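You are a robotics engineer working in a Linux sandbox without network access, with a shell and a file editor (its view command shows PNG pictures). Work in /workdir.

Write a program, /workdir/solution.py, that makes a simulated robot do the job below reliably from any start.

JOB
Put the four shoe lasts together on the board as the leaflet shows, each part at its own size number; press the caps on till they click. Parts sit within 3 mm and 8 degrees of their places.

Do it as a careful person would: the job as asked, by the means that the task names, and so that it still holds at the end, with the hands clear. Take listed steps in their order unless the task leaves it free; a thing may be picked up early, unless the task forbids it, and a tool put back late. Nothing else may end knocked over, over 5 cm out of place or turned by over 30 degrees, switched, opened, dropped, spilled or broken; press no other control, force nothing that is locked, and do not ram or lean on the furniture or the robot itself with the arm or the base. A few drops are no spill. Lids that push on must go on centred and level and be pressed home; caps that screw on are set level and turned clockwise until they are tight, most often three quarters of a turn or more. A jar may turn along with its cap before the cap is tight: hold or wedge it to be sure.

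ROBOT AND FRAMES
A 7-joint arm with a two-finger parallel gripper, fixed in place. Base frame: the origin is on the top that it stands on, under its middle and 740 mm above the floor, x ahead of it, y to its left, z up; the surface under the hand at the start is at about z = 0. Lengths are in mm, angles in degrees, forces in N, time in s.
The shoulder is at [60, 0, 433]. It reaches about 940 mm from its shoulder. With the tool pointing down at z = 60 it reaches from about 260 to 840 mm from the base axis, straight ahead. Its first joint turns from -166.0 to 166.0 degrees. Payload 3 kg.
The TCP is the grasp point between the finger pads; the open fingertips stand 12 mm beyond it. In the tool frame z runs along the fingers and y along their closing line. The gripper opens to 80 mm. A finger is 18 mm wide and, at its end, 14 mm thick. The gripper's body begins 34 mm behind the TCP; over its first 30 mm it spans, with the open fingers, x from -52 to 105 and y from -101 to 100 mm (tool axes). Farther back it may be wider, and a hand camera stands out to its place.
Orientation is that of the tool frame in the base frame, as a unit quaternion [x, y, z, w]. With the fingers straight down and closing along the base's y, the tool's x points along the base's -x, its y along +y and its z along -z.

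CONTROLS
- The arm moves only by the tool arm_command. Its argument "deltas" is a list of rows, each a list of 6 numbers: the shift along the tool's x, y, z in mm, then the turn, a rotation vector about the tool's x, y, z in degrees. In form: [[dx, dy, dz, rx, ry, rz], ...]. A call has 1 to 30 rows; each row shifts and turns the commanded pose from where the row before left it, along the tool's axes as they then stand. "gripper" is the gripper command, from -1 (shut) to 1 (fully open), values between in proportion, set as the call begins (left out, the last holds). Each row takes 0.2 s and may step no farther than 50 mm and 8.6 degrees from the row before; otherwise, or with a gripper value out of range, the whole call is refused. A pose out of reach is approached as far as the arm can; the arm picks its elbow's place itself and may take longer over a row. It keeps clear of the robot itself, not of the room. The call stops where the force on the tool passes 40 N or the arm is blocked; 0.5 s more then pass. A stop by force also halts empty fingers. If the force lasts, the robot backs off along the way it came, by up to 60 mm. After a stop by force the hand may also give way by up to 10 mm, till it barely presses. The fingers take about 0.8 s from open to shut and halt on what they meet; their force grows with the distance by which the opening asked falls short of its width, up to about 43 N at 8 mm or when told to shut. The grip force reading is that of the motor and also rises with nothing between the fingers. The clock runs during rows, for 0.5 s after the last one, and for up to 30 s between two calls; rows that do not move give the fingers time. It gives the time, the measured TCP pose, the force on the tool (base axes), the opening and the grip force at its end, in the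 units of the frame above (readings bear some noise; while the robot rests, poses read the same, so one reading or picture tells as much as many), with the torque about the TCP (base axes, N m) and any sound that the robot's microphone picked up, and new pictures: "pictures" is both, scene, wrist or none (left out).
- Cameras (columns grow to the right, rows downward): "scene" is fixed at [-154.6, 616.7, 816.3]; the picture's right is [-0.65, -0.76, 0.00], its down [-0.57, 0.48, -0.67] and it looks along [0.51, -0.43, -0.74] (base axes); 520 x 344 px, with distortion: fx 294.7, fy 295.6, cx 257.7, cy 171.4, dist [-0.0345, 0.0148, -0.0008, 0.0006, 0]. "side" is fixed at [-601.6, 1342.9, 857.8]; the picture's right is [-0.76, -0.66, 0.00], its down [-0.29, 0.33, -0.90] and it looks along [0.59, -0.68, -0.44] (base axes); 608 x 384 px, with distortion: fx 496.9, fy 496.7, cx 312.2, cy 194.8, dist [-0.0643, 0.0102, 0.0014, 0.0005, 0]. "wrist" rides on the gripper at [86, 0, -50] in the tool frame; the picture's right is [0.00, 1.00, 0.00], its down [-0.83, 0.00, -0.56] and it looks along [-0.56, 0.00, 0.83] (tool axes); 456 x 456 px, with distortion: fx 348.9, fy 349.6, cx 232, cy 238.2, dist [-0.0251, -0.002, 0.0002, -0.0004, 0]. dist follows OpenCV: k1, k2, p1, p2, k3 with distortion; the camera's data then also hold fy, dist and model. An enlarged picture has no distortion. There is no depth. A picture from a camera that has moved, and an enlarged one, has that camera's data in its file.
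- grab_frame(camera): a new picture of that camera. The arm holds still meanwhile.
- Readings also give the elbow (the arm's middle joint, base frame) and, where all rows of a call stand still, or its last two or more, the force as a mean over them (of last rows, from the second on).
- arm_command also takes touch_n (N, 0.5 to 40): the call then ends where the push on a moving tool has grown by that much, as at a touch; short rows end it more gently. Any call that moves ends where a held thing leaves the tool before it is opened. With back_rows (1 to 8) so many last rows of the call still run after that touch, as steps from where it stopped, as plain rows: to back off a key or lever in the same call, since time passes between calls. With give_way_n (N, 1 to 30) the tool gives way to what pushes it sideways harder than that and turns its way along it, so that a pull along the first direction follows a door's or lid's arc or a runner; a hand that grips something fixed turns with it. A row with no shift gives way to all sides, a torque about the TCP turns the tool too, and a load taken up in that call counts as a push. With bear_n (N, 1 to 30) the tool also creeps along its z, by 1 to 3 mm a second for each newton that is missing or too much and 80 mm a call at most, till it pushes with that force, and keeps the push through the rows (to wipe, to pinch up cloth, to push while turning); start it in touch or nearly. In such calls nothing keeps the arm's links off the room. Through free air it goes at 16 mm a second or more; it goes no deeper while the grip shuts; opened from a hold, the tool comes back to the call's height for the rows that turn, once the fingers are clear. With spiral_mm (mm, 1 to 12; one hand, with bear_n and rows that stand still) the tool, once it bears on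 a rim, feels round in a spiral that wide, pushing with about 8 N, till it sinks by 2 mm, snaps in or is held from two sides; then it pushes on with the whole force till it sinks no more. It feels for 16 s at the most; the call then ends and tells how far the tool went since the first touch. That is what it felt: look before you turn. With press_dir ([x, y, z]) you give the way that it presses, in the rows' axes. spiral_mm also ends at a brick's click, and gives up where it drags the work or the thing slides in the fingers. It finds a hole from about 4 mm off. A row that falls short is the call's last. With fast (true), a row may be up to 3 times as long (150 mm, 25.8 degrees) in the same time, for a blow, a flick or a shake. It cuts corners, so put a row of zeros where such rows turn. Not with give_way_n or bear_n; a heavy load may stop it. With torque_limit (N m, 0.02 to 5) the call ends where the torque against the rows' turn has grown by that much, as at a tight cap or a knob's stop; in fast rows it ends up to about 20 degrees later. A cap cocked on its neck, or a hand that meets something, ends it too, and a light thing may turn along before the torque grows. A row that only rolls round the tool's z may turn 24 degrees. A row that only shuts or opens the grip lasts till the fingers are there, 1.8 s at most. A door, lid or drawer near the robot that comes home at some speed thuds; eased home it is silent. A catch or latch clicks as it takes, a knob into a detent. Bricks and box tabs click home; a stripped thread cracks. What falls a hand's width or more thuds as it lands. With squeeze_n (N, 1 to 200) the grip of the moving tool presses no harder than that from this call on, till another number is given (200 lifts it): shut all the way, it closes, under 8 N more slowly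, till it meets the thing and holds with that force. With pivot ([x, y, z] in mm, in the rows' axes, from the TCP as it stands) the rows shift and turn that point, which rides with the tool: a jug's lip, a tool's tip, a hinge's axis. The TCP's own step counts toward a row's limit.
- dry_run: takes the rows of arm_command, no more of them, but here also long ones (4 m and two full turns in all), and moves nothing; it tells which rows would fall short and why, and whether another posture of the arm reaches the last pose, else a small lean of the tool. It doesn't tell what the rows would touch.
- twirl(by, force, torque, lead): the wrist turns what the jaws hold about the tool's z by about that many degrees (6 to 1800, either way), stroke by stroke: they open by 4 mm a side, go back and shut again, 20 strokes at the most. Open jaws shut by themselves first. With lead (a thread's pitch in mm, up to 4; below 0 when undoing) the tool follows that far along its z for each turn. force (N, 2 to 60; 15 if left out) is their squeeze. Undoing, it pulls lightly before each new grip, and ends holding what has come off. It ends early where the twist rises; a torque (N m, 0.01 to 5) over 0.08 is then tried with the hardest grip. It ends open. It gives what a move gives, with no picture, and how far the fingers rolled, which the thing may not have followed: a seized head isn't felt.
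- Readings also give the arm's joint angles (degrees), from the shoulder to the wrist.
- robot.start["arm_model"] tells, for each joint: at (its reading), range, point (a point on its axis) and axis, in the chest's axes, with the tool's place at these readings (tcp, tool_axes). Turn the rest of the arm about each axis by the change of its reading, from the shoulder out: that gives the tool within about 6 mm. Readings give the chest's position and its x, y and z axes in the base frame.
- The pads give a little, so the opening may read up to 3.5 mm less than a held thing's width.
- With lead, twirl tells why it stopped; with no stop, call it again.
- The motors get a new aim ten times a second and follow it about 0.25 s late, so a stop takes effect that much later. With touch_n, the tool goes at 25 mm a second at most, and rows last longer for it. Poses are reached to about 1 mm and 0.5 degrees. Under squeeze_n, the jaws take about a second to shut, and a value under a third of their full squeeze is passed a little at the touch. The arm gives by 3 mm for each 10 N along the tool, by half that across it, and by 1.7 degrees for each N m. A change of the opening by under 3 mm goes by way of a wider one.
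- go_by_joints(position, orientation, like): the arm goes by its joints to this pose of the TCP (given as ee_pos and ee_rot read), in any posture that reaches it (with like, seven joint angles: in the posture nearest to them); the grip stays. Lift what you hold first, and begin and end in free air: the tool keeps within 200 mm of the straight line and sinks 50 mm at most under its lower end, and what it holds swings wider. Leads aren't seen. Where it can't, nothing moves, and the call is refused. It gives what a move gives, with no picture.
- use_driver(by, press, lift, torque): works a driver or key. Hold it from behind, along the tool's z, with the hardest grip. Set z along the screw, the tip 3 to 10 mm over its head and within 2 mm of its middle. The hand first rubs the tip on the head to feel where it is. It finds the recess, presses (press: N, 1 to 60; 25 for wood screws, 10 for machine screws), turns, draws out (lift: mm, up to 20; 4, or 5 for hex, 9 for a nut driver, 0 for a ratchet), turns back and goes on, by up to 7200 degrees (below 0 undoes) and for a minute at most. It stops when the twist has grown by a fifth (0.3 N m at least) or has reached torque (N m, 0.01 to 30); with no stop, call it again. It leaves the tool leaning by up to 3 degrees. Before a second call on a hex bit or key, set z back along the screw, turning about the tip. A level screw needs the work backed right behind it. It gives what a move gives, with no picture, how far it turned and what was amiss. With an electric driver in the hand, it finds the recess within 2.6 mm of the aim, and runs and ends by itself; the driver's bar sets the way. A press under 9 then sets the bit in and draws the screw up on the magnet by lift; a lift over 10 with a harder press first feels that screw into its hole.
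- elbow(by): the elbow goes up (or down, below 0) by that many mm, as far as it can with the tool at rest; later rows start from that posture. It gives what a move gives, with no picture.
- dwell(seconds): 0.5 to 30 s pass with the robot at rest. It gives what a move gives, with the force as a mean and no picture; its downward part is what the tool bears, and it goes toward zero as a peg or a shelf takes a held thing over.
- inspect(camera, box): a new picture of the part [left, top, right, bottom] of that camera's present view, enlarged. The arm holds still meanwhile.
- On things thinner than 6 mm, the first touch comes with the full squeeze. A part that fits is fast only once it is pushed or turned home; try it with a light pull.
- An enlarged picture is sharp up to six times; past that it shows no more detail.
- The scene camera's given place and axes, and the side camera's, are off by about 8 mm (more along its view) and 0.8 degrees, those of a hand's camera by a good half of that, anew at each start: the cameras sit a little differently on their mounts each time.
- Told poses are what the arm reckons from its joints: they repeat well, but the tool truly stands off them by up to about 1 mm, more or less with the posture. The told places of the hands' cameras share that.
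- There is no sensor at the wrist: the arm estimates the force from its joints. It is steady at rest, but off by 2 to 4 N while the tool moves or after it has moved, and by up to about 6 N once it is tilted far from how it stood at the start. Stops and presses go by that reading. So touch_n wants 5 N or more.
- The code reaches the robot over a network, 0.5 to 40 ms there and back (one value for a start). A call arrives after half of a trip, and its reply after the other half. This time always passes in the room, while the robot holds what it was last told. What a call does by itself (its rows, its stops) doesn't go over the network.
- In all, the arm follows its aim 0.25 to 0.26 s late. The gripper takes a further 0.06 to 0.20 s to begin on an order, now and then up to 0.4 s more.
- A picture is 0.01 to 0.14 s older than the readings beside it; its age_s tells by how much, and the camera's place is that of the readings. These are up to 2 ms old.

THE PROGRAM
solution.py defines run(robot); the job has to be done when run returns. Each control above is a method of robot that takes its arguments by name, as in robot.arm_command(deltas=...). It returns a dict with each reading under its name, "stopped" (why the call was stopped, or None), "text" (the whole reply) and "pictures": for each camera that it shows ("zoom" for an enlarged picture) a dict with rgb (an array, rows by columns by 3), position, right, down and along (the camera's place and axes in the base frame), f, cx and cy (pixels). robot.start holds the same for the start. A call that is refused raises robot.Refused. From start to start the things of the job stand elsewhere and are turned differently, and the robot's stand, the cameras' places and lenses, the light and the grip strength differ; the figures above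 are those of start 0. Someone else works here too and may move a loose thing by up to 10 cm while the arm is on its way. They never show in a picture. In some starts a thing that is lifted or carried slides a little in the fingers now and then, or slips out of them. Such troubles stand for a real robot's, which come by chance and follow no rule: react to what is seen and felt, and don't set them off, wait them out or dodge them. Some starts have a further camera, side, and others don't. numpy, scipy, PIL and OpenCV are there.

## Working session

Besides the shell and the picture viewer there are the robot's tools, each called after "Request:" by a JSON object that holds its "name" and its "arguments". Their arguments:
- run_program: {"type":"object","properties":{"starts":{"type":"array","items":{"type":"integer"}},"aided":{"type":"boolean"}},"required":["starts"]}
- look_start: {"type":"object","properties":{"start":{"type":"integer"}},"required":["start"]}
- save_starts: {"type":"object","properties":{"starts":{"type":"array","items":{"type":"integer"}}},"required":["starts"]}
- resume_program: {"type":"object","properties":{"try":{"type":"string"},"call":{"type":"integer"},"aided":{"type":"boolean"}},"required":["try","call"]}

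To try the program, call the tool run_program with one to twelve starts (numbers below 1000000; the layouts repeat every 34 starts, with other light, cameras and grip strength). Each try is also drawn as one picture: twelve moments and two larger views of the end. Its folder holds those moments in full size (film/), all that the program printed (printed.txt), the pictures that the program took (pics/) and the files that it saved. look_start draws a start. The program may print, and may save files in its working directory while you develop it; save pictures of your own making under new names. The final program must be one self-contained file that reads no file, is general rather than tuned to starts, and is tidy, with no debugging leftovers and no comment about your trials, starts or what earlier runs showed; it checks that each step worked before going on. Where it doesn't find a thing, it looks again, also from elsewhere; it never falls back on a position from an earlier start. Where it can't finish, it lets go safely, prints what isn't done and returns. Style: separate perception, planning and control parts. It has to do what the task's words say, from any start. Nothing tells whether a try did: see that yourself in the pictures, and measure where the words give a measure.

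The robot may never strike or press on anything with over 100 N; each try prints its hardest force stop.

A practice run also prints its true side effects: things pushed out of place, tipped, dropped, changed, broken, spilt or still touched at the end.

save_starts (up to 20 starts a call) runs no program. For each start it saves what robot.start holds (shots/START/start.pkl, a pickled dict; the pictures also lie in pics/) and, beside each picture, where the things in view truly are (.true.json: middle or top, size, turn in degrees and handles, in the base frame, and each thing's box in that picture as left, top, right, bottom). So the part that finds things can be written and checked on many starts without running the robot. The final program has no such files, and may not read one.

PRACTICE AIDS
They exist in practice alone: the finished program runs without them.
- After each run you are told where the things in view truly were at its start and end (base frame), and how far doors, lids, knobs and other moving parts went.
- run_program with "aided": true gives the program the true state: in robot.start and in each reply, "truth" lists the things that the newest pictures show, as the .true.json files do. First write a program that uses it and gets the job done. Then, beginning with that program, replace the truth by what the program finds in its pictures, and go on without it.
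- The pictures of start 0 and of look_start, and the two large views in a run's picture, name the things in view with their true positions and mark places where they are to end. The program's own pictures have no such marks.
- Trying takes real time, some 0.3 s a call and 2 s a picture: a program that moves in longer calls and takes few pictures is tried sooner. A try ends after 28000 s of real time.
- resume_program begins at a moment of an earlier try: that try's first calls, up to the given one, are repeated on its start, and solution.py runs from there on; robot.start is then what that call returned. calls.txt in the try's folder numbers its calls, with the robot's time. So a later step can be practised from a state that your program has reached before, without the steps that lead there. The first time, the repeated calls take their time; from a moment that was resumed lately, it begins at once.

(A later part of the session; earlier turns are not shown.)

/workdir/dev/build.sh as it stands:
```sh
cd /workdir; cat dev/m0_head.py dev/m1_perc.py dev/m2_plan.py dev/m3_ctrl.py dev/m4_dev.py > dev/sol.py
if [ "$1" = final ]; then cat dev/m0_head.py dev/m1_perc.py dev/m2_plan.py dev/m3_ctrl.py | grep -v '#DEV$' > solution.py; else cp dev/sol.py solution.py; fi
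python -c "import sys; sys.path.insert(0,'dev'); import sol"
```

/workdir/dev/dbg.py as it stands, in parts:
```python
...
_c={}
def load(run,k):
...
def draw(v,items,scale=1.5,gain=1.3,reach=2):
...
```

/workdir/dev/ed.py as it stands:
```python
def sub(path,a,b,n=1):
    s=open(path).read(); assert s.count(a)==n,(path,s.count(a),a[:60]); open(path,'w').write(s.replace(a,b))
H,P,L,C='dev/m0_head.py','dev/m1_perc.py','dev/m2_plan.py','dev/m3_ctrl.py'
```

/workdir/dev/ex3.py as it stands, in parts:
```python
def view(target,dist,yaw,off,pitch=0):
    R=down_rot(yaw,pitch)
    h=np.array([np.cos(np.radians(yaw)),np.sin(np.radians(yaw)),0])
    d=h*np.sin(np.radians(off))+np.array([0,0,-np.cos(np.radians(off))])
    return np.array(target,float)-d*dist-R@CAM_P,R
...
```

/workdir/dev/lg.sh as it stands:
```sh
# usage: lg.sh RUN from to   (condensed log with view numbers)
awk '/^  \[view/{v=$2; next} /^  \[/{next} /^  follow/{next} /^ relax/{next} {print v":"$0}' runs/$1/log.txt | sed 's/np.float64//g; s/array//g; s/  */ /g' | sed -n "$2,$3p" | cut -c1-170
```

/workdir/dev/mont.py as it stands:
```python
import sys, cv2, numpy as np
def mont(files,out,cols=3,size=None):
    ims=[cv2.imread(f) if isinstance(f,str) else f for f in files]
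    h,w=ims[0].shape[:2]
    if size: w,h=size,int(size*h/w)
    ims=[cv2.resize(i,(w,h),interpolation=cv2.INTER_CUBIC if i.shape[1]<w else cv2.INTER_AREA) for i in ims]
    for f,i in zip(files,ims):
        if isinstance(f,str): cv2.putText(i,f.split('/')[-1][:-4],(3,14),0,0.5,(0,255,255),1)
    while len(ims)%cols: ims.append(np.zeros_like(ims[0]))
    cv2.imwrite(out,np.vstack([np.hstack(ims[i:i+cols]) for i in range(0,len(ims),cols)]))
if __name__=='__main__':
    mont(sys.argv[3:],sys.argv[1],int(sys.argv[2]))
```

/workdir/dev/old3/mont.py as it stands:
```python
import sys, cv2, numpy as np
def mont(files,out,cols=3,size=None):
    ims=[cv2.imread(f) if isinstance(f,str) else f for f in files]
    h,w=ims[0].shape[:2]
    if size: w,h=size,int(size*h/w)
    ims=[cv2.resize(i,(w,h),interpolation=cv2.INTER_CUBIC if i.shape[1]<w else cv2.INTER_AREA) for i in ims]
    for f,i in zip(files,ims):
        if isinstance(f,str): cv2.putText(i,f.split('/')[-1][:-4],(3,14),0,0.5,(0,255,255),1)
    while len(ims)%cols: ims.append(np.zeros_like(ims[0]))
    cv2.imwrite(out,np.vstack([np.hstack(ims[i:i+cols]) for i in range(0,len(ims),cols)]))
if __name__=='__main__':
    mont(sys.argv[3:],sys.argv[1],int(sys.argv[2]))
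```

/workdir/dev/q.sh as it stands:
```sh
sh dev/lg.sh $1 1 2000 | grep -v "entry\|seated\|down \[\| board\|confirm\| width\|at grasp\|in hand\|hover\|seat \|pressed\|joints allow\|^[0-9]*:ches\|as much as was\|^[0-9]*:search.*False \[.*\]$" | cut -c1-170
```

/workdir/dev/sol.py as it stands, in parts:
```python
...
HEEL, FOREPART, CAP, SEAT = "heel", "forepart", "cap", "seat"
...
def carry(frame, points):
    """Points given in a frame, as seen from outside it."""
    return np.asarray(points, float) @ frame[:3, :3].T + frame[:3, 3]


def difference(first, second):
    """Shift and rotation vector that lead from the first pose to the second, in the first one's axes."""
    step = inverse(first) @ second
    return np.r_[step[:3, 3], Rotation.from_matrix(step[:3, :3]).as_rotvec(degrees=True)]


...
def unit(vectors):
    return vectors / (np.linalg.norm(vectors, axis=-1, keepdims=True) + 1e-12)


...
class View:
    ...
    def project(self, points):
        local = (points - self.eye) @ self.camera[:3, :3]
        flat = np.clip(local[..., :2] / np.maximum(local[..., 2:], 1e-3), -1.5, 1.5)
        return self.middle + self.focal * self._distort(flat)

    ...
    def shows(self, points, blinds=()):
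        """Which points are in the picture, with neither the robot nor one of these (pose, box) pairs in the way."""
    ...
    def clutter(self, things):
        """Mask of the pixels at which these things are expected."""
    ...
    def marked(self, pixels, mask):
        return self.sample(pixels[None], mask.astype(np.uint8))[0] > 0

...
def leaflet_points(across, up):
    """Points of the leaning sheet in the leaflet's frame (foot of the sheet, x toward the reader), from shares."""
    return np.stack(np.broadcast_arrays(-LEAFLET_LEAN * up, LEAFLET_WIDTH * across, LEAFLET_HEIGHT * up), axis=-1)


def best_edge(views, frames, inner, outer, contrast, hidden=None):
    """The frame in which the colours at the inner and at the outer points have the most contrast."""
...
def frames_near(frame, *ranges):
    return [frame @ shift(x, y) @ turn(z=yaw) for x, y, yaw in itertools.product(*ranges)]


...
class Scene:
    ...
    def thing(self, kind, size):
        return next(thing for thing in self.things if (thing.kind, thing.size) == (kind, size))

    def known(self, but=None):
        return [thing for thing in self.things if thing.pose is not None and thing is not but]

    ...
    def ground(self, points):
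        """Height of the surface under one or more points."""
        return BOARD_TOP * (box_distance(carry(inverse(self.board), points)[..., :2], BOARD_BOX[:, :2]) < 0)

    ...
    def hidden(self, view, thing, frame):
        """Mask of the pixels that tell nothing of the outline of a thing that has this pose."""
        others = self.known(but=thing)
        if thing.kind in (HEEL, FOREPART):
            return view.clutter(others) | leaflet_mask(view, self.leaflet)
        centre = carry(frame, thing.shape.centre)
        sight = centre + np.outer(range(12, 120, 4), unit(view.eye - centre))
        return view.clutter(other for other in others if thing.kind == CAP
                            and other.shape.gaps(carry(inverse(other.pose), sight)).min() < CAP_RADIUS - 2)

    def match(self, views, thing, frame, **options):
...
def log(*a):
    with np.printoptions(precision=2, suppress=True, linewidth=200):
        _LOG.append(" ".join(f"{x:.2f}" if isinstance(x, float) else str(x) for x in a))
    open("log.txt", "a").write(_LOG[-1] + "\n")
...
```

View /workdir/pics/a.png

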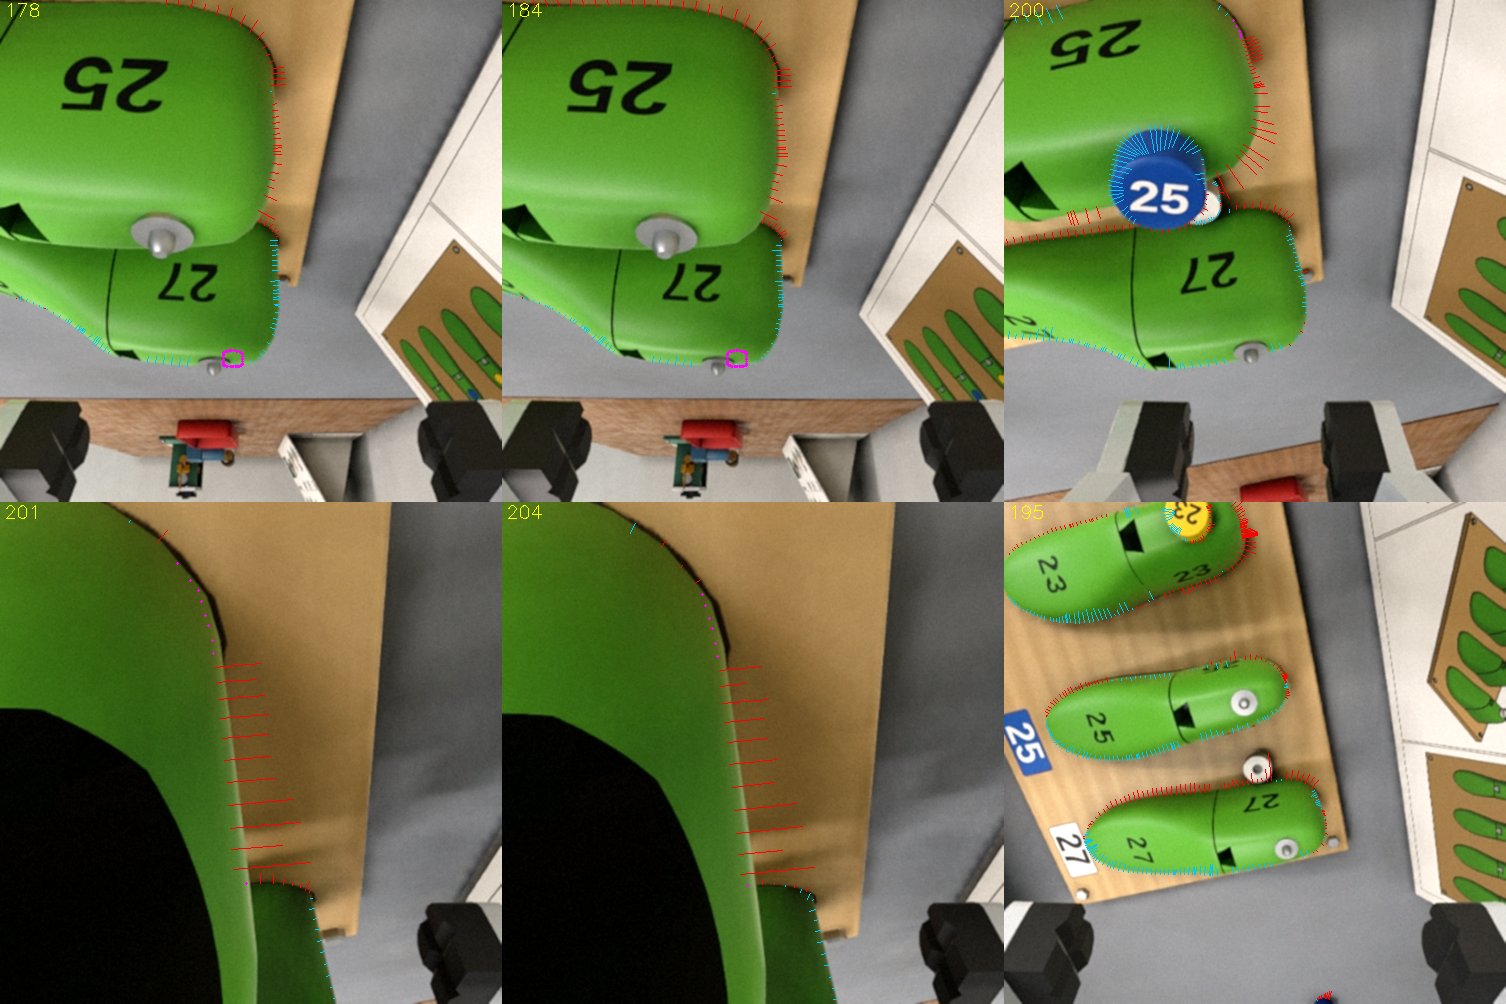

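```bash
cd /workdir && export OMP_NUM_THREADS=1 OPENBLAS_NUM_THREADS=1 && cat > /tmp/e.py <<'E'
import sys; sys.path.insert(0,'dev')
from ed import *
sub(P,"sight = centre + np.outer(range(12, 120, 4), unit(view.eye - centre))","sight = np.linspace(centre + 12 * unit(view.eye - centre), view.eye, 60)")
E
python /tmp/e.py && sh dev/build.sh && python - <<'E'
import sys; sys.path.insert(0,'dev')
from dbg import *
v,sc,_=load('023_start0',178); th=sc.thing(CAP,25); t=time.time(); m=sc.match([v],th,th.pose); print(m.support,m.in_sight,time.time()-t)
E
cat dev/sol.py dev/x2.py > solution.py
```

```text
0.0 0.0 0.021630287170410156
```

Request:
{"name": "run_program", "arguments": {"starts": [0,14,8,1], "aided": true}}

```text
start 0: the program ran to its end; ended at 1196 s after 863 calls; force stops 0; side effects: ls fore25 was dropped, not set down; ls fore21 was dropped, not set down; ls fore23 was dropped, not set down; ls heel23 was dropped, not set down; picture: runs/024_start0/film.png
truly, at the start (base frame, mm): heel block middle [416.0, -269.0, 30.0], turned -24.0 degrees; last forepart middle [297.0, 326.0, 25.0], turned 175.0 degrees; heel block middle [85.0, 460.0, 32.0], turned -32.0 degrees; last forepart middle [404.0, -376.0, 27.0], turned 5.0 degrees; heel block middle [301.0, -373.0, 33.0], turned 92.0 degrees; last forepart middle [492.0, 475.0, 28.0], turned 70.0 degrees; heel block middle [469.0, 338.0, 35.0], turned -80.0 degrees; last forepart middle [280.0, -186.0, 30.0], turned 102.0 degrees; size cap middle [323.0, 552.0, 6.0], turned -30.0 degrees; size cap middle [603.0, -262.0, 6.0], turned 25.0 degrees; size cap middle [337.0, -262.0, 6.0], turned 104.0 degrees; size cap middle [72.0, 278.0, 6.0], turned 44.0 degrees
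truly, at the end (base frame, mm): heel block middle [388.0, 218.0, 44.0], turned -90.0 degrees; last forepart middle [323.0, 219.0, 39.0], turned -90.0 degrees; heel block middle [391.0, 126.0, 46.0], turned -89.0 degrees; last forepart middle [318.0, 127.0, 41.0], turned -89.0 degrees; heel block middle [393.0, 34.0, 47.0], turned -89.0 degrees; last forepart middle [314.0, 35.0, 42.0], turned -90.0 degrees; heel block middle [397.0, -58.0, 49.0], turned -91.0 degrees; last forepart middle [310.0, -56.0, 44.0], turned -90.0 degrees; size cap middle [393.0, 218.0, 75.0], turned 100.0 degrees; size cap middle [397.0, 126.0, 78.0], turned 145.0 degrees; size cap middle [400.0, 34.0, 81.0], turned -102.0 degrees; size cap middle [404.0, -58.0, 84.0], turned -46.0 degrees; leaflet middle [597.0, 40.0, 133.0], turned -88.0 degrees
heel 23: practice drop
forepart 21: practice drop
forepart 23: practice drop
forepart 25: practice drop
cap 25: practice drop
cap 25: it is not between the fingers
cap 25: it is not between the fingers
cap 25: it is not between the fingers
cap 27: practice drop
All four lasts are together.

start 14: the program ran to its end; ended at 1204 s after 861 calls; force stops 0; side effects: ls fore25 was dropped, not set down; ls fore23 was dropped, not set down; ls fore21 was dropped, not set down; picture: runs/024_start14/film.png
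truly, at the start (base frame, mm): heel block middle [294.0, -295.0, 30.0], turned -69.0 degrees; last forepart middle [357.0, 317.0, 25.0], turned 26.0 degrees; heel block middle [413.0, 448.0, 32.0], turned 42.0 degrees; last forepart middle [433.0, -300.0, 27.0], turned -5.0 degrees; heel block middle [341.0, -414.0, 33.0], turned 168.0 degrees; last forepart middle [241.0, 294.0, 28.0], turned -2.0 degrees; heel block middle [164.0, 476.0, 35.0], turned -117.0 degrees; last forepart middle [540.0, -449.0, 30.0], turned 162.0 degrees; size cap middle [314.0, 400.0, 6.0], turned 13.0 degrees; size cap middle [32.0, -327.0, 6.0], turned 106.0 degrees; size cap middle [179.0, -465.0, 6.0], turned 95.0 degrees; size cap middle [491.0, 237.0, 6.0], turned 165.0 degrees; leaflet middle [598.0, -18.0, 133.0], turned -90.0 degrees
truly, at the end (base frame, mm): heel block middle [388.0, 118.0, 44.0], turned -91.0 degrees; last forepart middle [321.0, 120.0, 39.0], turned -91.0 degrees; heel block middle [391.0, 26.0, 46.0], turned -90.0 degrees; last forepart middle [319.0, 27.0, 41.0], turned -91.0 degrees; heel block middle [394.0, -66.0, 47.0], turned -90.0 degrees; last forepart middle [314.0, -64.0, 42.0], turned -91.0 degrees; heel block middle [396.0, -158.0, 49.0], turned -91.0 degrees; last forepart middle [310.0, -156.0, 44.0], turned -91.0 degrees; size cap middle [393.0, 118.0, 75.0], turned -10.0 degrees; size cap middle [397.0, 26.0, 78.0], turned 1.0 degrees; size cap middle [400.0, -66.0, 81.0], turned 29.0 degrees; size cap middle [403.0, -158.0, 84.0], turned -170.0 degrees; leaflet middle [598.0, -18.0, 133.0], turned -90.0 degrees
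forepart 21: practice drop
forepart 23: practice drop
forepart 25: practice drop
forepart 25: the arm stopped: stopped in row 5: the held thing left the tool; the commanded pose is now the measured one
cap 21: practice drop
cap 21: it is not between the fingers
cap 23: practice drop
cap 23: it is not between the fingers
cap 25: practice drop
cap 27: practice drop
All four lasts are together.

start 8: the program ran to its end; ended at 1600 s after 1135 calls; force stops 1, the hardest at 40 N; side effects: ls fore23 was dropped, not set down; ls fore21 was dropped, not set down; ls heel27 was dropped, not set down; ls heel25 was dropped, not set down; picture: runs/024_start8/film.png
truly, at the start (base frame, mm): heel block middle [381.0, -53.0, 30.0], turned -29.0 degrees; last forepart middle [181.0, 450.0, 25.0], turned -40.0 degrees; heel block middle [94.0, 366.0, 32.0], turned -118.0 degrees; last forepart middle [745.0, 52.0, 27.0], turned -42.0 degrees; heel block middle [405.0, -152.0, 33.0], turned 110.0 degrees; last forepart middle [151.0, 550.0, 28.0], turned 133.0 degrees; heel block middle [13.0, 492.0, 35.0], turned 122.0 degrees; last forepart middle [540.0, 46.0, 30.0], turned -108.0 degrees; size cap middle [-45.0, 328.0, 6.0], turned 112.0 degrees; size cap middle [597.0, -103.0, 6.0], turned 119.0 degrees; size cap middle [639.0, -87.0, 6.0], turned -53.0 degrees; size cap middle [107.0, 680.0, 6.0], turned 38.0 degrees; leaflet middle [479.0, 357.0, 133.0], turned -45.0 degrees
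truly, at the end (base frame, mm): heel block middle [226.0, 322.0, 44.0], turned -45.0 degrees; last forepart middle [179.0, 276.0, 39.0], turned -45.0 degrees; heel block middle [293.0, 259.0, 46.0], turned -46.0 degrees; last forepart middle [241.0, 209.0, 41.0], turned -44.0 degrees; heel block middle [360.0, 196.0, 47.0], turned -45.0 degrees; last forepart middle [303.0, 140.0, 42.0], turned -44.0 degrees; heel block middle [427.0, 134.0, 49.0], turned -45.0 degrees; last forepart middle [366.0, 74.0, 44.0], turned -45.0 degrees; size cap middle [230.0, 326.0, 75.0], turned 104.0 degrees; size cap middle [298.0, 263.0, 78.0], turned -157.0 degrees; size cap middle [365.0, 200.0, 81.0], turned -114.0 degrees; size cap middle [432.0, 139.0, 84.0], turned -47.0 degrees; leaflet middle [488.0, 366.0, 133.0], turned -45.0 degrees
heel 23: practice drop
heel 25: practice drop
heel 27: practice drop
heel 27: it is not between the fingers
heel 27: it is not between the fingers
heel 27: the arm stopped: out of reach
forepart 21: practice drop
forepart 21: the arm stopped: stopped in row 10: the held thing left the tool; the commanded pose is now the measured one
forepart 23: practice drop
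forepart 23: the fingers did not close on it
cap 21: practice drop
cap 25: practice drop
cap 25: the arm stopped: stopped in row 7: the held thing left the tool; the commanded pose is now the measured one
All four lasts are together.

start 1: the program ran to its end; ended at 1138 s after 1021 calls; force stops 0; side effects: none; picture: runs/024_start1/film.png
truly, at the start (base frame, mm): heel block middle [231.0, -313.0, 30.0], turned 52.0 degrees; last forepart middle [267.0, 588.0, 25.0], turned 81.0 degrees; heel block middle [336.0, 452.0, 32.0], turned -129.0 degrees; last forepart middle [294.0, -178.0, 27.0], turned 82.0 degrees; heel block middle [171.0, -207.0, 33.0], turned 99.0 degrees; last forepart middle [458.0, 564.0, 28.0], turned -6.0 degrees; heel block middle [29.0, 421.0, 35.0], turned -11.0 degrees; last forepart middle [254.0, -91.0, 30.0], turned -94.0 degrees; size cap middle [140.0, 593.0, 6.0], turned 11.0 degrees; size cap middle [385.0, -238.0, 6.0], turned -90.0 degrees; size cap middle [538.0, -110.0, 6.0], turned 139.0 degrees; size cap middle [360.0, 585.0, 6.0], turned 99.0 degrees; leaflet middle [546.0, 185.0, 133.0], turned -90.0 degrees
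truly, at the end (base frame, mm): heel block middle [338.0, 318.0, 44.0], turned -90.0 degrees; last forepart middle [272.0, 319.0, 39.0], turned -90.0 degrees; heel block middle [341.0, 226.0, 46.0], turned -90.0 degrees; last forepart middle [268.0, 227.0, 41.0], turned -90.0 degrees; heel block middle [343.0, 134.0, 47.0], turned -90.0 degrees; last forepart middle [263.0, 135.0, 42.0], turned -90.0 degrees; heel block middle [346.0, 42.0, 49.0], turned -90.0 degrees; last forepart middle [260.0, 44.0, 44.0], turned -90.0 degrees; size cap middle [343.0, 318.0, 75.0], turned -48.0 degrees; size cap middle [347.0, 226.0, 78.0], turned 0.0 degrees; size cap middle [430.0, 20.0, 6.0], turned 145.0 degrees; size cap middle [353.0, 42.0, 84.0], turned -26.0 degrees; leaflet middle [549.0, 185.0, 133.0], turned -90.0 degrees
heel 21: practice drop
forepart 25: practice drop
cap 27: practice drop
cap 25: practice drop
cap 25: it is not between the fingers
cap 25: it is not between the fingers
cap 25: it is not between the fingers
cap 25: it is not between the fingers
cap 25: it is not between the fingers
cap 25: it is not between the fingers
cap 25: it is not between the fingers
cap 25: it is not between the fingers
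cap 25: it is not between the fingers
cap 25: it is not between the fingers
cap 25: it is not between the fingers
cap 25: it is not between the fingers
cap 25: it is not between the fingers
cap 25: it is not between the fingers
cap 25: it is not between the fingers
cap 25: it is not between the fingers
cap 25: it is not between the fingers
cap 25: it is not between the fingers
cap 25: it is not between the fingers
cap 25: it is not between the fingers
cap 25: it is not between the fingers
cap 25: it is not between the fingers
cap 25: it is not between the fingers
Not done: cap 25
```

```bash
cd /workdir && sh dev/build.sh && sh dev/lg.sh 024_start1 1 2000 | grep -n -A22 "DROPPED cap 25" | cut -c1-160; echo; sh dev/q.sh 024_start8 | grep -B4 -A3 "40 N" | cut -c1-170; for r in 0 14; do sh dev/lg.sh 024_start$r 1 2000 | grep -B3 "not between" | cut -c1-150; done
```

```text
155:116:DROPPED cap 25 [411.1 50.5 156.3]
156-116:TROUBLE cap 25: practice drop
157-118:search cap 25 [411.1 50.5 0. ] False [429.69 18.44 5.5 ]
158-121: identify cap 25 0.85 ((0.0), ([430.06, 18.33, -0. ]))
159-121: DRY [ 31. 32. -36.2 164.1 -39.5 -32.9 29. ] 2 [428.73 18.1 16.12] would fall short: row 19, 23, 28 (row 19: joint 6 at its end (1 is at the shoulder); 
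160-121: fold [ 3.4 6.3 -0.9 162.6 -0.1 11. -7.5] [ 30.13 15.13 -14.46 151.87 125.87 2.5 -119. ] [428.73 18.1 16.12]
161-121:take cap 25 [430.06 18.33 -0. ] tilt 0.00 cost 1.50 lean 15.00 t 630.00
162-122: hover [-0.14 -0.59 -0. -0. 0. 0. ] 0.95 1.00 [ 36.3 24.2 -21.3 148.7 134.8 9.4 -126.5]
163-123: at grasp [ 7.78 2.47 0. 0. 0. -0. ] 0.60 0.54 [ 0.23 0.63 0.42 -0.04 0.31 -0.12]
164-123:TROUBLE cap 25: it is not between the fingers
165-124: DRY [ -8.7 25.8 9.4 167.4 2.7 -27.7 -13.3] 2 [428.81 17.64 16.12] would fall short: row 19, 23, 28 (row 19: joint 6 at its end (1 is at the shoulder); 
166-124: fold [ -8.7 25.8 9.4 167.4 2.7 -27.7 -13.3] [ 30.02 15.12 -14.44 151.88 125.79 2.51 -119. ] [428.81 17.64 16.12]
167-124:take cap 25 [430.14 17.88 -0. ] tilt 0.00 cost 1.50 lean 15.00 t 651.40
168-125: hover [ 0.23 0.14 -0. -0. 0. -0. ] 0.95 1.00 [ 35.7 24.3 -20.7 148.5 134.9 8.8 -126.7]
169-126: at grasp [ 8.03 2.21 0. 0. 0. -0. ] 0.64 0.52 [ 0.93 0.66 -0.15 -0.24 0.04 0.04]
170-126:TROUBLE cap 25: it is not between the fingers
171-127: DRY [ -9.3 25.8 10. 167.4 3. -27.8 -13.7] 2 [429.22 17.57 16.12] would fall short: row 19, 23, 28 (row 19: joint 6 at its end (1 is at the shoulder); s
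172-127: fold [ -9.3 25.8 10. 167.4 3. -27.8 -13.7] [ 29.75 15.14 -14.21 151.81 125.74 2.46 -119. ] [429.22 17.57 16.12]
173-127:take cap 25 [430.56 17.8 -0. ] tilt 0.00 cost 1.50 lean 15.00 t 672.40
174-128: hover [-0.41 0.04 -0. -0. 0. 0. ] 0.95 1.00 [ 35.2 24.1 -20.3 148.5 134.4 8.8 -126.1]
175-129: at grasp [ 7.87 2.37 0. 0. 0. -0. ] 0.62 0.50 [-0.3 0.54 0.45 -0.11 0.07 -0.27]
176-129:TROUBLE cap 25: it is not between the fingers
177-130: DRY [ -7. 25.5 7.7 167.3 1.5 -27.3 -12. ] 2 [428.94 17.77 16.12] would fall short: row 19, 23, 28 (row 19: joint 6 at its end (1 is at the shoulder); s

195: WRIST no [ 4.89 312.54 262.86] [10 10 10 10 10 10 10 -5 -3]
213: identify cap 21 0.88 ((89.99999993365383), ([-26.01, 429.76, 10. ]))
213:take cap 21 [-26.01 429.76 10. ] tilt 90.00 cost 2.65 lean 50.00 t 1275.30
216: set down cap 21 [ 15.74 442.76 7.46] -173.91 tilt 24.29 lean 15.00
216: STOP [ 50. 54. 28. 131. -56. 11. -62.] [18.7, 442.8, 14.2] [0.3, 0.6, -1.9] 19.40 stopped in row 2: the force on the tool passed its limit at 40 N (the 
216: WRIST no [ 19.23 387.87 299.34] [ 10 10 10 10 10 10 10 10 -6 -16 -24 -31]
216: WRIST no [ 19.23 387.87 299.34] [ 10 10 10 10 10 10 10 10 -6 -16 -24 -31]
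220: identify cap 21 0.88 ((0.0), ([ 18.32, 444.09, -0. ]))
157:take cap 25 [ 674.65 -455.84 10. ] tilt 90.00 cost 7.94 lean 30.00 t 847.10
158: hover [ 0. -0.78 -0.34 0.16 0. 0. ] 0.92 1.00 [-50.4 54.5 14.2 94. 40.3 13.8 -82. ]
159: at grasp [-0. -8.54 -1.5 -0.98 0. -0. ] 0.91 1.00 [-0.38 1.18 -0.2 -0.02 -0.05 -0.16]
159:TROUBLE cap 25: it is not between the fingers
160:take cap 25 [ 675.48 -456.4 10. ] tilt 90.00 cost 11.38 lean 35.00 t 868.40
161: hover [ 0. -0.18 -0.37 1.33 0. 0. ] 0.82 1.00 [-58.7 55.8 26.6 99.1 47.2 -1. -85.9]
162: at grasp [-0. -6.89 -1.33 -7.06 0. -0. ] 0.74 1.00 [-1. 0.34 -0.51 -0.17 -0.11 -0.11]
162:TROUBLE cap 25: it is not between the fingers
--
163:take cap 25 [ 675.67 -456.29 10. ] tilt 90.00 cost 12.37 lean 30.95 t 890.70
164: hover [ 0. 0.9 -0.19 0.85 0. 0. ] 0.85 1.00 [-48.9 53.1 16.1 98.8 42. 1.9 -86.1]
165: at grasp [-0. -7.06 -0.99 -0.95 0. -0. ] 0.90 1.00 [ 0.22 0.71 0.13 -0.02 0.05 -0.23]
165:TROUBLE cap 25: it is not between the fingers
132:take cap 21 [343.23 358.1 10. ] tilt 90.00 cost 1.71 lean 15.00 t 739.60
133: hover [-0. -1.12 4.31 3.32 -0. -0. ] 0.91 1.00 [ 2.4 33.4 30.6 146.1 -40.2 2.7 -41.7]
134: at grasp [-0. 1.74 3.69 18.05 0. -0. ] 0.51 1.00 [-0.21 0.27 -0.01 0.03 -0.06 0.06]
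134:TROUBLE cap 21: it is not between the fingers
--
156:take cap 23 [ 310.78 -380.34 10. ] tilt 90.00 cost 1.79 lean 15.00 t 947.00
157: hover [ 0. -1.45 1.48 -10.7 0. -0. ] 0.84 1.00 [-15.6 30.2 -28.5 149.7 9.1 -1.9 60.9]
158: at grasp [0. 1.32 1.22 6.4 0. 0. ] 0.59 1.00 [ 0.68 -0.73 0.38 -0.24 -0.17 0.05]
158:TROUBLE cap 23: it is not between the fingers
```

```bash
cd /workdir && export OMP_NUM_THREADS=1 OPENBLAS_NUM_THREADS=1 && python - <<'E'
import sys; sys.path.insert(0,'dev')
from dbg import *
ims=[]
for run,k in (('024_start1',122),('024_start1',123),('024_start0',158),('024_start0',159),('024_start14',133),('024_start14',134)):
    v,sc,held=load(run,k); im=draw(v,[(t,t.pose,sc.hidden(v,t,t.pose)) for t in sc.known() if t.kind==CAP],1.0,1.5); cv2.putText(im,run+' '+str(k),(4,16),0,.6,(0,255,255),1); ims.append(im)
mont(ims,'pics/a.png',3)
E
sh dev/q.sh 024_start8 | grep -v "WRIST\|search\|DRY\|fold" | cut -c1-130 | sed -n 1,200p | grep "take\|STOP\|shove\|set down\|TROUBLE" | tail -48
```

```text
57: STOP [ 43. 43. 0. 150. -4. -32. -183.] [355.1, 300.1, 49.6] [-0.9, -0.4, 0.4] 80.00 houlder); short by 13.0 mm and 0.0 degrees
57:TROUBLE heel 27: the arm stopped: out of reach
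58:take heel 27 [388.44 284.22 0. ] tilt 0.00 cost 2.67 lean 0.00 t 371.80
61: set down heel 27 [ 40.29 495.65 0. ] 6.00 tilt 0.00 lean 0.00
65:take heel 23 [ 70.07 350.18 -0. ] tilt 0.00 cost 0.00 lean 0.00 t 420.60
71:take heel 25 [ 436.09 -156.24 -0. ] tilt 0.00 cost 0.00 lean 0.00 t 443.90
77:take heel 27 [ 39.85 496.5 -0. ] tilt 0.00 cost 0.00 lean 0.00 t 467.70
83:take forepart 21 [206.98 478.98 0. ] tilt 0.00 cost 0.00 lean 0.00 t 495.90
85:TROUBLE forepart 21: practice drop
90:take forepart 21 [ 5.34 450.68 44. ] tilt 153.22 cost 3.13 lean 50.86 t 555.40
93: STOP [ 78. 35. 13. 123. -10. 45. 29.] [37.4, 472.9, 99.6] [-0.1, -0.1, -1.8] 0.00 stopped in row 10: the held thing left the t
93:TROUBLE forepart 21: the arm stopped: stopped in row 10: the held thing left the tool; the commanded pose is now the measured o
98:take forepart 21 [ 50.61 503.59 44.34] tilt 153.17 cost 2.12 lean 31.75 t 609.60
101: set down forepart 21 [ -4.49 485.27 73.04] -124.24 tilt 65.29 lean 60.00
105:take forepart 23 [774.07 82.04 0. ] tilt 0.00 cost 0.00 lean 0.00 t 665.10
107:TROUBLE forepart 23: practice drop
112:take forepart 23 [430.94 279.5 46.05] tilt 142.24 cost 6.87 lean 25.12 t 713.30
114:TROUBLE forepart 23: the fingers did not close on it
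119:take forepart 23 [441.74 278.22 25.63] tilt 104.64 cost 8.09 lean 14.64 t 747.10
122: set down forepart 23 [ 421.58 -163.16 12.47] 100.39 tilt 58.00 lean 37.16
126:take forepart 23 [ 428.26 -152.5 33.22] tilt 117.42 cost 7.02 lean 53.52 t 801.80
129: set down forepart 23 [ 420.55 -164.8 78.07] 93.18 tilt 66.10 lean 49.49
133:take forepart 23 [ 464.13 -199.41 28.97] tilt 111.52 cost 4.38 lean 23.63 t 853.30
136: set down forepart 23 [ 459.01 -181.81 26.56] 117.88 tilt 50.07 lean 40.00
140:take forepart 25 [117.14 521.66 -0. ] tilt 0.00 cost 0.00 lean 0.00 t 902.80
149:take forepart 27 [596.79 27.44 -0. ] tilt 0.00 cost 0.00 lean 0.00 t 934.70
158:take forepart 21 [ 6.19 498.79 -0. ] tilt 0.00 cost 0.00 lean 0.00 t 962.10
167:take forepart 23 [ 463.13 -187.94 -0. ] tilt 0.00 cost 0.00 lean 0.00 t 989.40
176:take cap 21 [-43.31 329.69 -0. ] tilt 0.00 cost 0.00 lean 0.00 t 1020.00
178:TROUBLE cap 21: practice drop
183:take cap 21 [-38.93 376.83 11. ] tilt 180.00 cost 3.23 lean 50.00 t 1113.40
186: set down cap 21 [-19.88 433.73 14.84] 134.91 tilt 108.74 lean 20.00
213:take cap 21 [-26.01 429.76 10. ] tilt 90.00 cost 2.65 lean 50.00 t 1275.30
216: set down cap 21 [ 15.74 442.76 7.46] -173.91 tilt 24.29 lean 15.00
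216: STOP [ 50. 54. 28. 131. -56. 11. -62.] [18.7, 442.8, 14.2] [0.3, 0.6, -1.9] 19.40 stopped in row 2: the force on the tool pas
220:take cap 23 [ 597.65 -101.64 -0. ] tilt 0.00 cost 0.00 lean 0.00 t 1319.20
224:take cap 25 [639.02 -86.34 -0. ] tilt 0.00 cost 0.00 lean 0.00 t 1345.50
226:TROUBLE cap 25: practice drop
231:take cap 25 [511.31 129.08 11. ] tilt 180.00 cost 5.16 lean 15.00 t 1392.50
234: set down cap 25 [527.89 -27.82 20.82] -134.93 tilt 112.98 lean 50.00
238:take cap 25 [526.97 -19.2 10. ] tilt 90.00 cost 2.68 lean 50.00 t 1446.80
241: set down cap 25 [495.68 -90.32 8.34] 77.85 tilt 23.97 lean 15.00
245:take cap 27 [107.56 680.48 -0. ] tilt 0.00 cost 0.00 lean 0.00 t 1492.50
249:take cap 21 [ 18.32 444.09 -0. ] tilt 0.00 cost 0.00 lean 0.00 t 1517.10
253:take cap 25 [495.29 -87.53 -0. ] tilt 0.00 cost 0.00 lean 0.00 t 1539.00
255: STOP [ -9. 20. 13. 151. -28. 10. -57.] [460.4, 71.2, 128.3] [0.4, 1.0, -0.1] 0.00 stopped in row 7: the held thing left the t
255:TROUBLE cap 25: the arm stopped: stopped in row 7: the held thing left the tool; the commanded pose is now the measured one
260:take cap 25 [490.03 -41.69 -0. ] tilt 0.00 cost 0.00 lean 0.00 t 1569.20
```

View /workdir/pics/a.png

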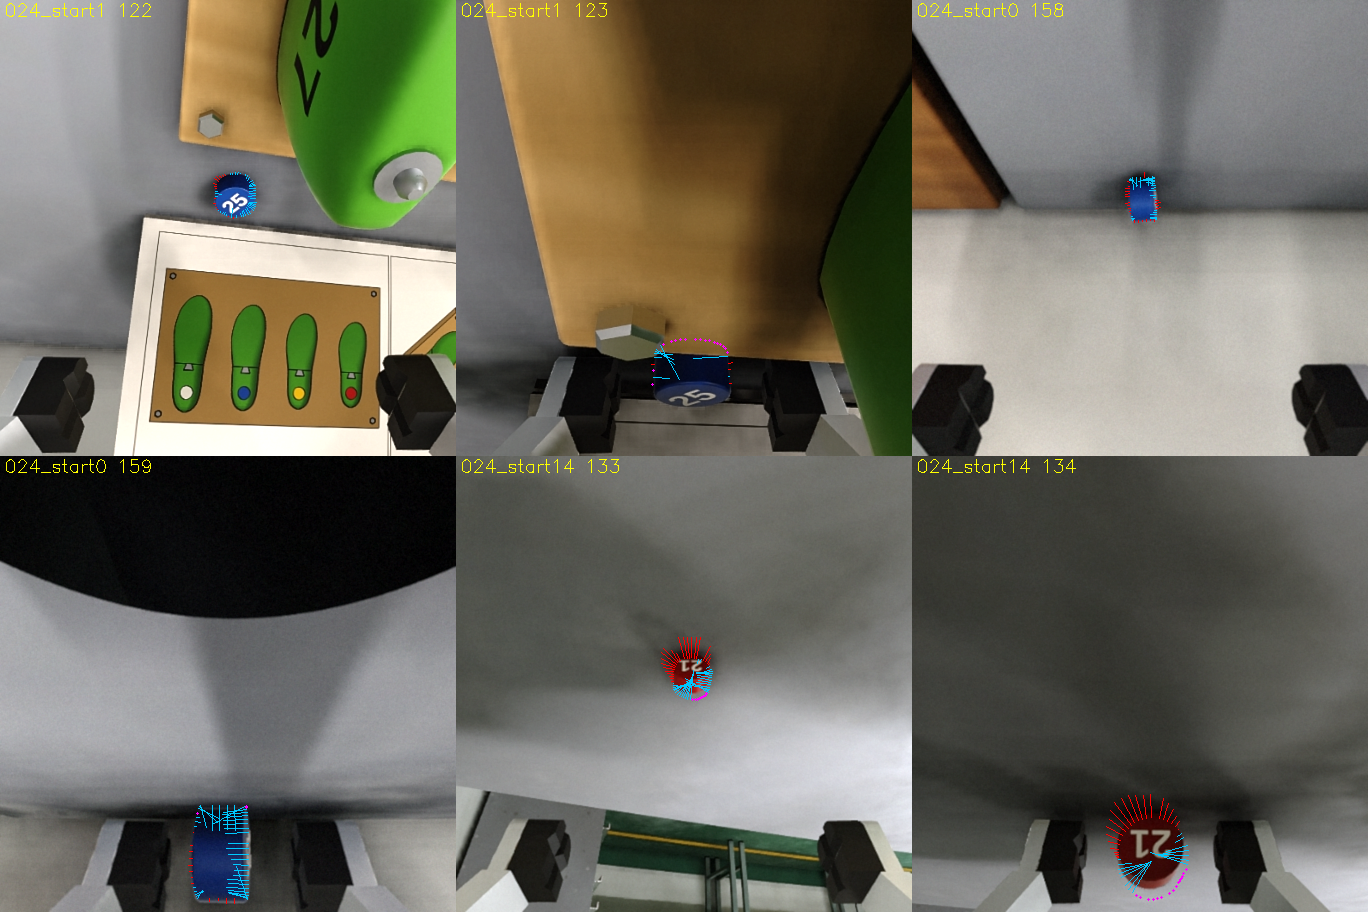

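```bash
cd /workdir && export OMP_NUM_THREADS=1 OPENBLAS_NUM_THREADS=1 && sh dev/lg.sh 024_start8 1 2000 | grep "^4[4-9]:\|^5[0-9]:\|^6[01]:\|^11[2-9]:\|^23[12]:" | grep -v "WRIST\|search" | cut -c1-170; python - <<'E'
import sys; sys.path.insert(0,'dev')
from dbg import *
import dbg
run='024_start8'; load(run,0)
spread = np.linspace(-0.47, 0.47, 48)
inner, outer = (leaflet_points(spread, 0.006 * side) for side in (1, -1))
out=[]
for k in range(12,len(dbg._c[run])):
    v,sc,_=load(run,k); P=carry(sc.leaflet,inner); vis=v.shows(P)&~v.marked(v.project(P),v.clutter(sc.known()))
    if vis.sum()<14 or np.linalg.norm(v.eye-P[vis].mean(0))>420: continue
    F=best_edge([v],frames_near(sc.leaflet,np.arange(-22,6,1.),[0],[0]),inner[vis],outer[vis],lambda paper, ground: np.clip(np.log(paper.min(axis=-1) / ground.min(axis=-1)), -0.4, 0.4))
    out.append('%d:%.0f(%.0f)'%(k,difference(sc.leaflet,F)[0],spread[vis].mean()*420))
print(' '.join(out))
E
```

```text
44: hover [ 0.01 0.51 -0. 0. 0. 0.75] 0.96 0.92 [ 40.9 38.6 47.8 132.5 -58.2 33. -76.4]
45: at grasp [ 0.53 0.07 -0. 0. 0. -0.15] 0.88 0.56 [-0.83 0.28 0.41 -0.1 -0.16 -0.05]
45: width 41.50 43.35 28.70
45:DROPPED heel 27 [360.4 299.8 177.4]
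45:TROUBLE heel 27: practice drop
50: identify heel 27 [0.67 0.58 0.87 0.49 0.42 0.43 0.41] 1.29 [387.88 284.01 -0.78]
50:take heel 27 [387.43 283.76 -0. ] tilt 0.00 cost 2.67 lean 0.00 t 335.10
51: hover [-0.03 1. 0. 0. -0. 0.98] 0.91 0.61 [ 66.5 20.5 -16. 147.9 24.2 13.6 -21.3]
52: at grasp [ 0.34 5.91 -0. 0. 0. 8.29] 0.53 0.45 [ 0.39 -0.4 0.43 0.04 0.05 0.15]
52:TROUBLE heel 27: it is not between the fingers
53:take heel 27 [388.4 284.48 0. ] tilt 0.00 cost 3.20 lean 15.00 t 344.20
54: hover [-0.35 4.96 0. 0. -0. 4.04] 0.70 0.49 [ 23.7 23.8 28.5 157.8 38.2 -17.7 -39.4]
55: at grasp [0. 0. 0. 0. 0. 0.] 0.00 0.37 [-0.13 -0.39 0.18 0.13 -0.16 -0.22]
55:TROUBLE heel 27: it is not between the fingers
56:take heel 27 [391.13 288.77 0. ] tilt 0.00 cost 3.28 lean 20.00 t 357.50
57: hover [ 0.43 -4.94 -0. 0. 0. -3.81] 0.96 0.78 [ 72.8 31.2 -37. 158.4 -43.3 -32.6 -147.5]
57: STOP [ 43. 43. 0. 150. -4. -32. -183.] [355.1, 300.1, 49.6] [-0.9, -0.4, 0.4] 80.00 houlder); short by 13.0 mm and 0.0 degrees)
57:joints allow a turn about 
57:TROUBLE heel 27: the arm stopped: out of reach
58:take heel 27 [388.44 284.22 0. ] tilt 0.00 cost 2.67 lean 0.00 t 371.80
59: hover [-0.53 -0.15 0. 0. -0. 0.19] 0.93 0.63 [111.5 38.1 -54.8 142.6 68.4 32.6 -51.1]
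60: at grasp [ 0.01 -1.36 0. -0. -0. -0.49] 0.40 0.42 [ 0.37 0.32 0.31 -0.11 -0.09 0.01]
60: width 71.60 72.00 29.40
61: in hand [ 0. 0. 0. 0. -0. -0.] 0.00 0.00 71.60
61: set down heel 27 [ 40.29 495.65 0. ] 6.00 tilt 0.00 lean 0.00
112: identify forepart 23 [0.81 0.96 0.91 0.89] 142.24 [430.94 279.5 46.05]
112:take forepart 23 [430.94 279.5 46.05] tilt 142.24 cost 6.87 lean 25.12 t 713.30
113: hover [ 1.03 0.8 -0.25 0.37 0.04 -0.15] 0.98 0.62 [ 36.7 27.9 4.3 128.7 -22.1 46.7 -10. ]
114: at grasp [-0.15 0.61 0.15 0.18 0.29 -0.4 ] 0.98 0.37 [ 0.69 0.2 0.82 -0.16 0.2 0.3 ]
114: width 25.80 49.71 29.40
114:TROUBLE forepart 23: the fingers did not close on it
119: identify forepart 23 [0.81 0.95 0.92 0.88] 104.64 [441.74 278.22 25.63]
119:take forepart 23 [441.74 278.22 25.63] tilt 104.64 cost 8.09 lean 14.64 t 747.10
231: identify cap 25 0.78 ((180.0), ([511.31, 129.08, 11. ]))
231:take cap 25 [511.31 129.08 11. ] tilt 180.00 cost 5.16 lean 15.00 t 1392.50
232: hover [ 0.04 -0.27 0. 0. 0. 0. ] 0.91 1.00 [ -0.1 28.9 7.4 148.7 -11.3 -11.2 -12.7]
12:-6(-34) 15:-6(-84) 18:-5(-32) 32:-5(-17) 33:-3(17) 35:-4(113) 46:-2(-71) 47:-3(0) 48:-4(-13) 49:-2(-38) 50:-2(0) 51:-5(-46) 53:-5(-46) 54:-7(-44) 56:-8(-50) 57:-3(-62) 58:-2(-67) 59:-4(-37) 61:-4(-42) 68:-8(-18) 71:-8(-38) 74:-7(45) 77:-7(34) 83:-6(80) 108:-5(25) 109:-9(17) 110:-8(29) 111:-7(0) 112:-7(34) 113:-7(62) 115:-12(39) 116:-15(0) 117:-15(21) 118:-12(0) 119:-12(29) 120:-17(62) 121:-22(101) 122:-16(46) 150:-12(88) 187:-15(0) 210:-12(-46) 223:-17(-63) 224:-17(-29) 227:-14(92) 228:-16(67) 229:-15(109) 230:-14(76) 231:-12(101) 248:-19(81) 249:-18(71) 252:-17(-94) 253:-18(-71) 256:-19(107) 263:-20(20) 264:-18(25) 265:-17(-84) 266:-17(-38) 267:-17(25) 268:-17(88)
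```

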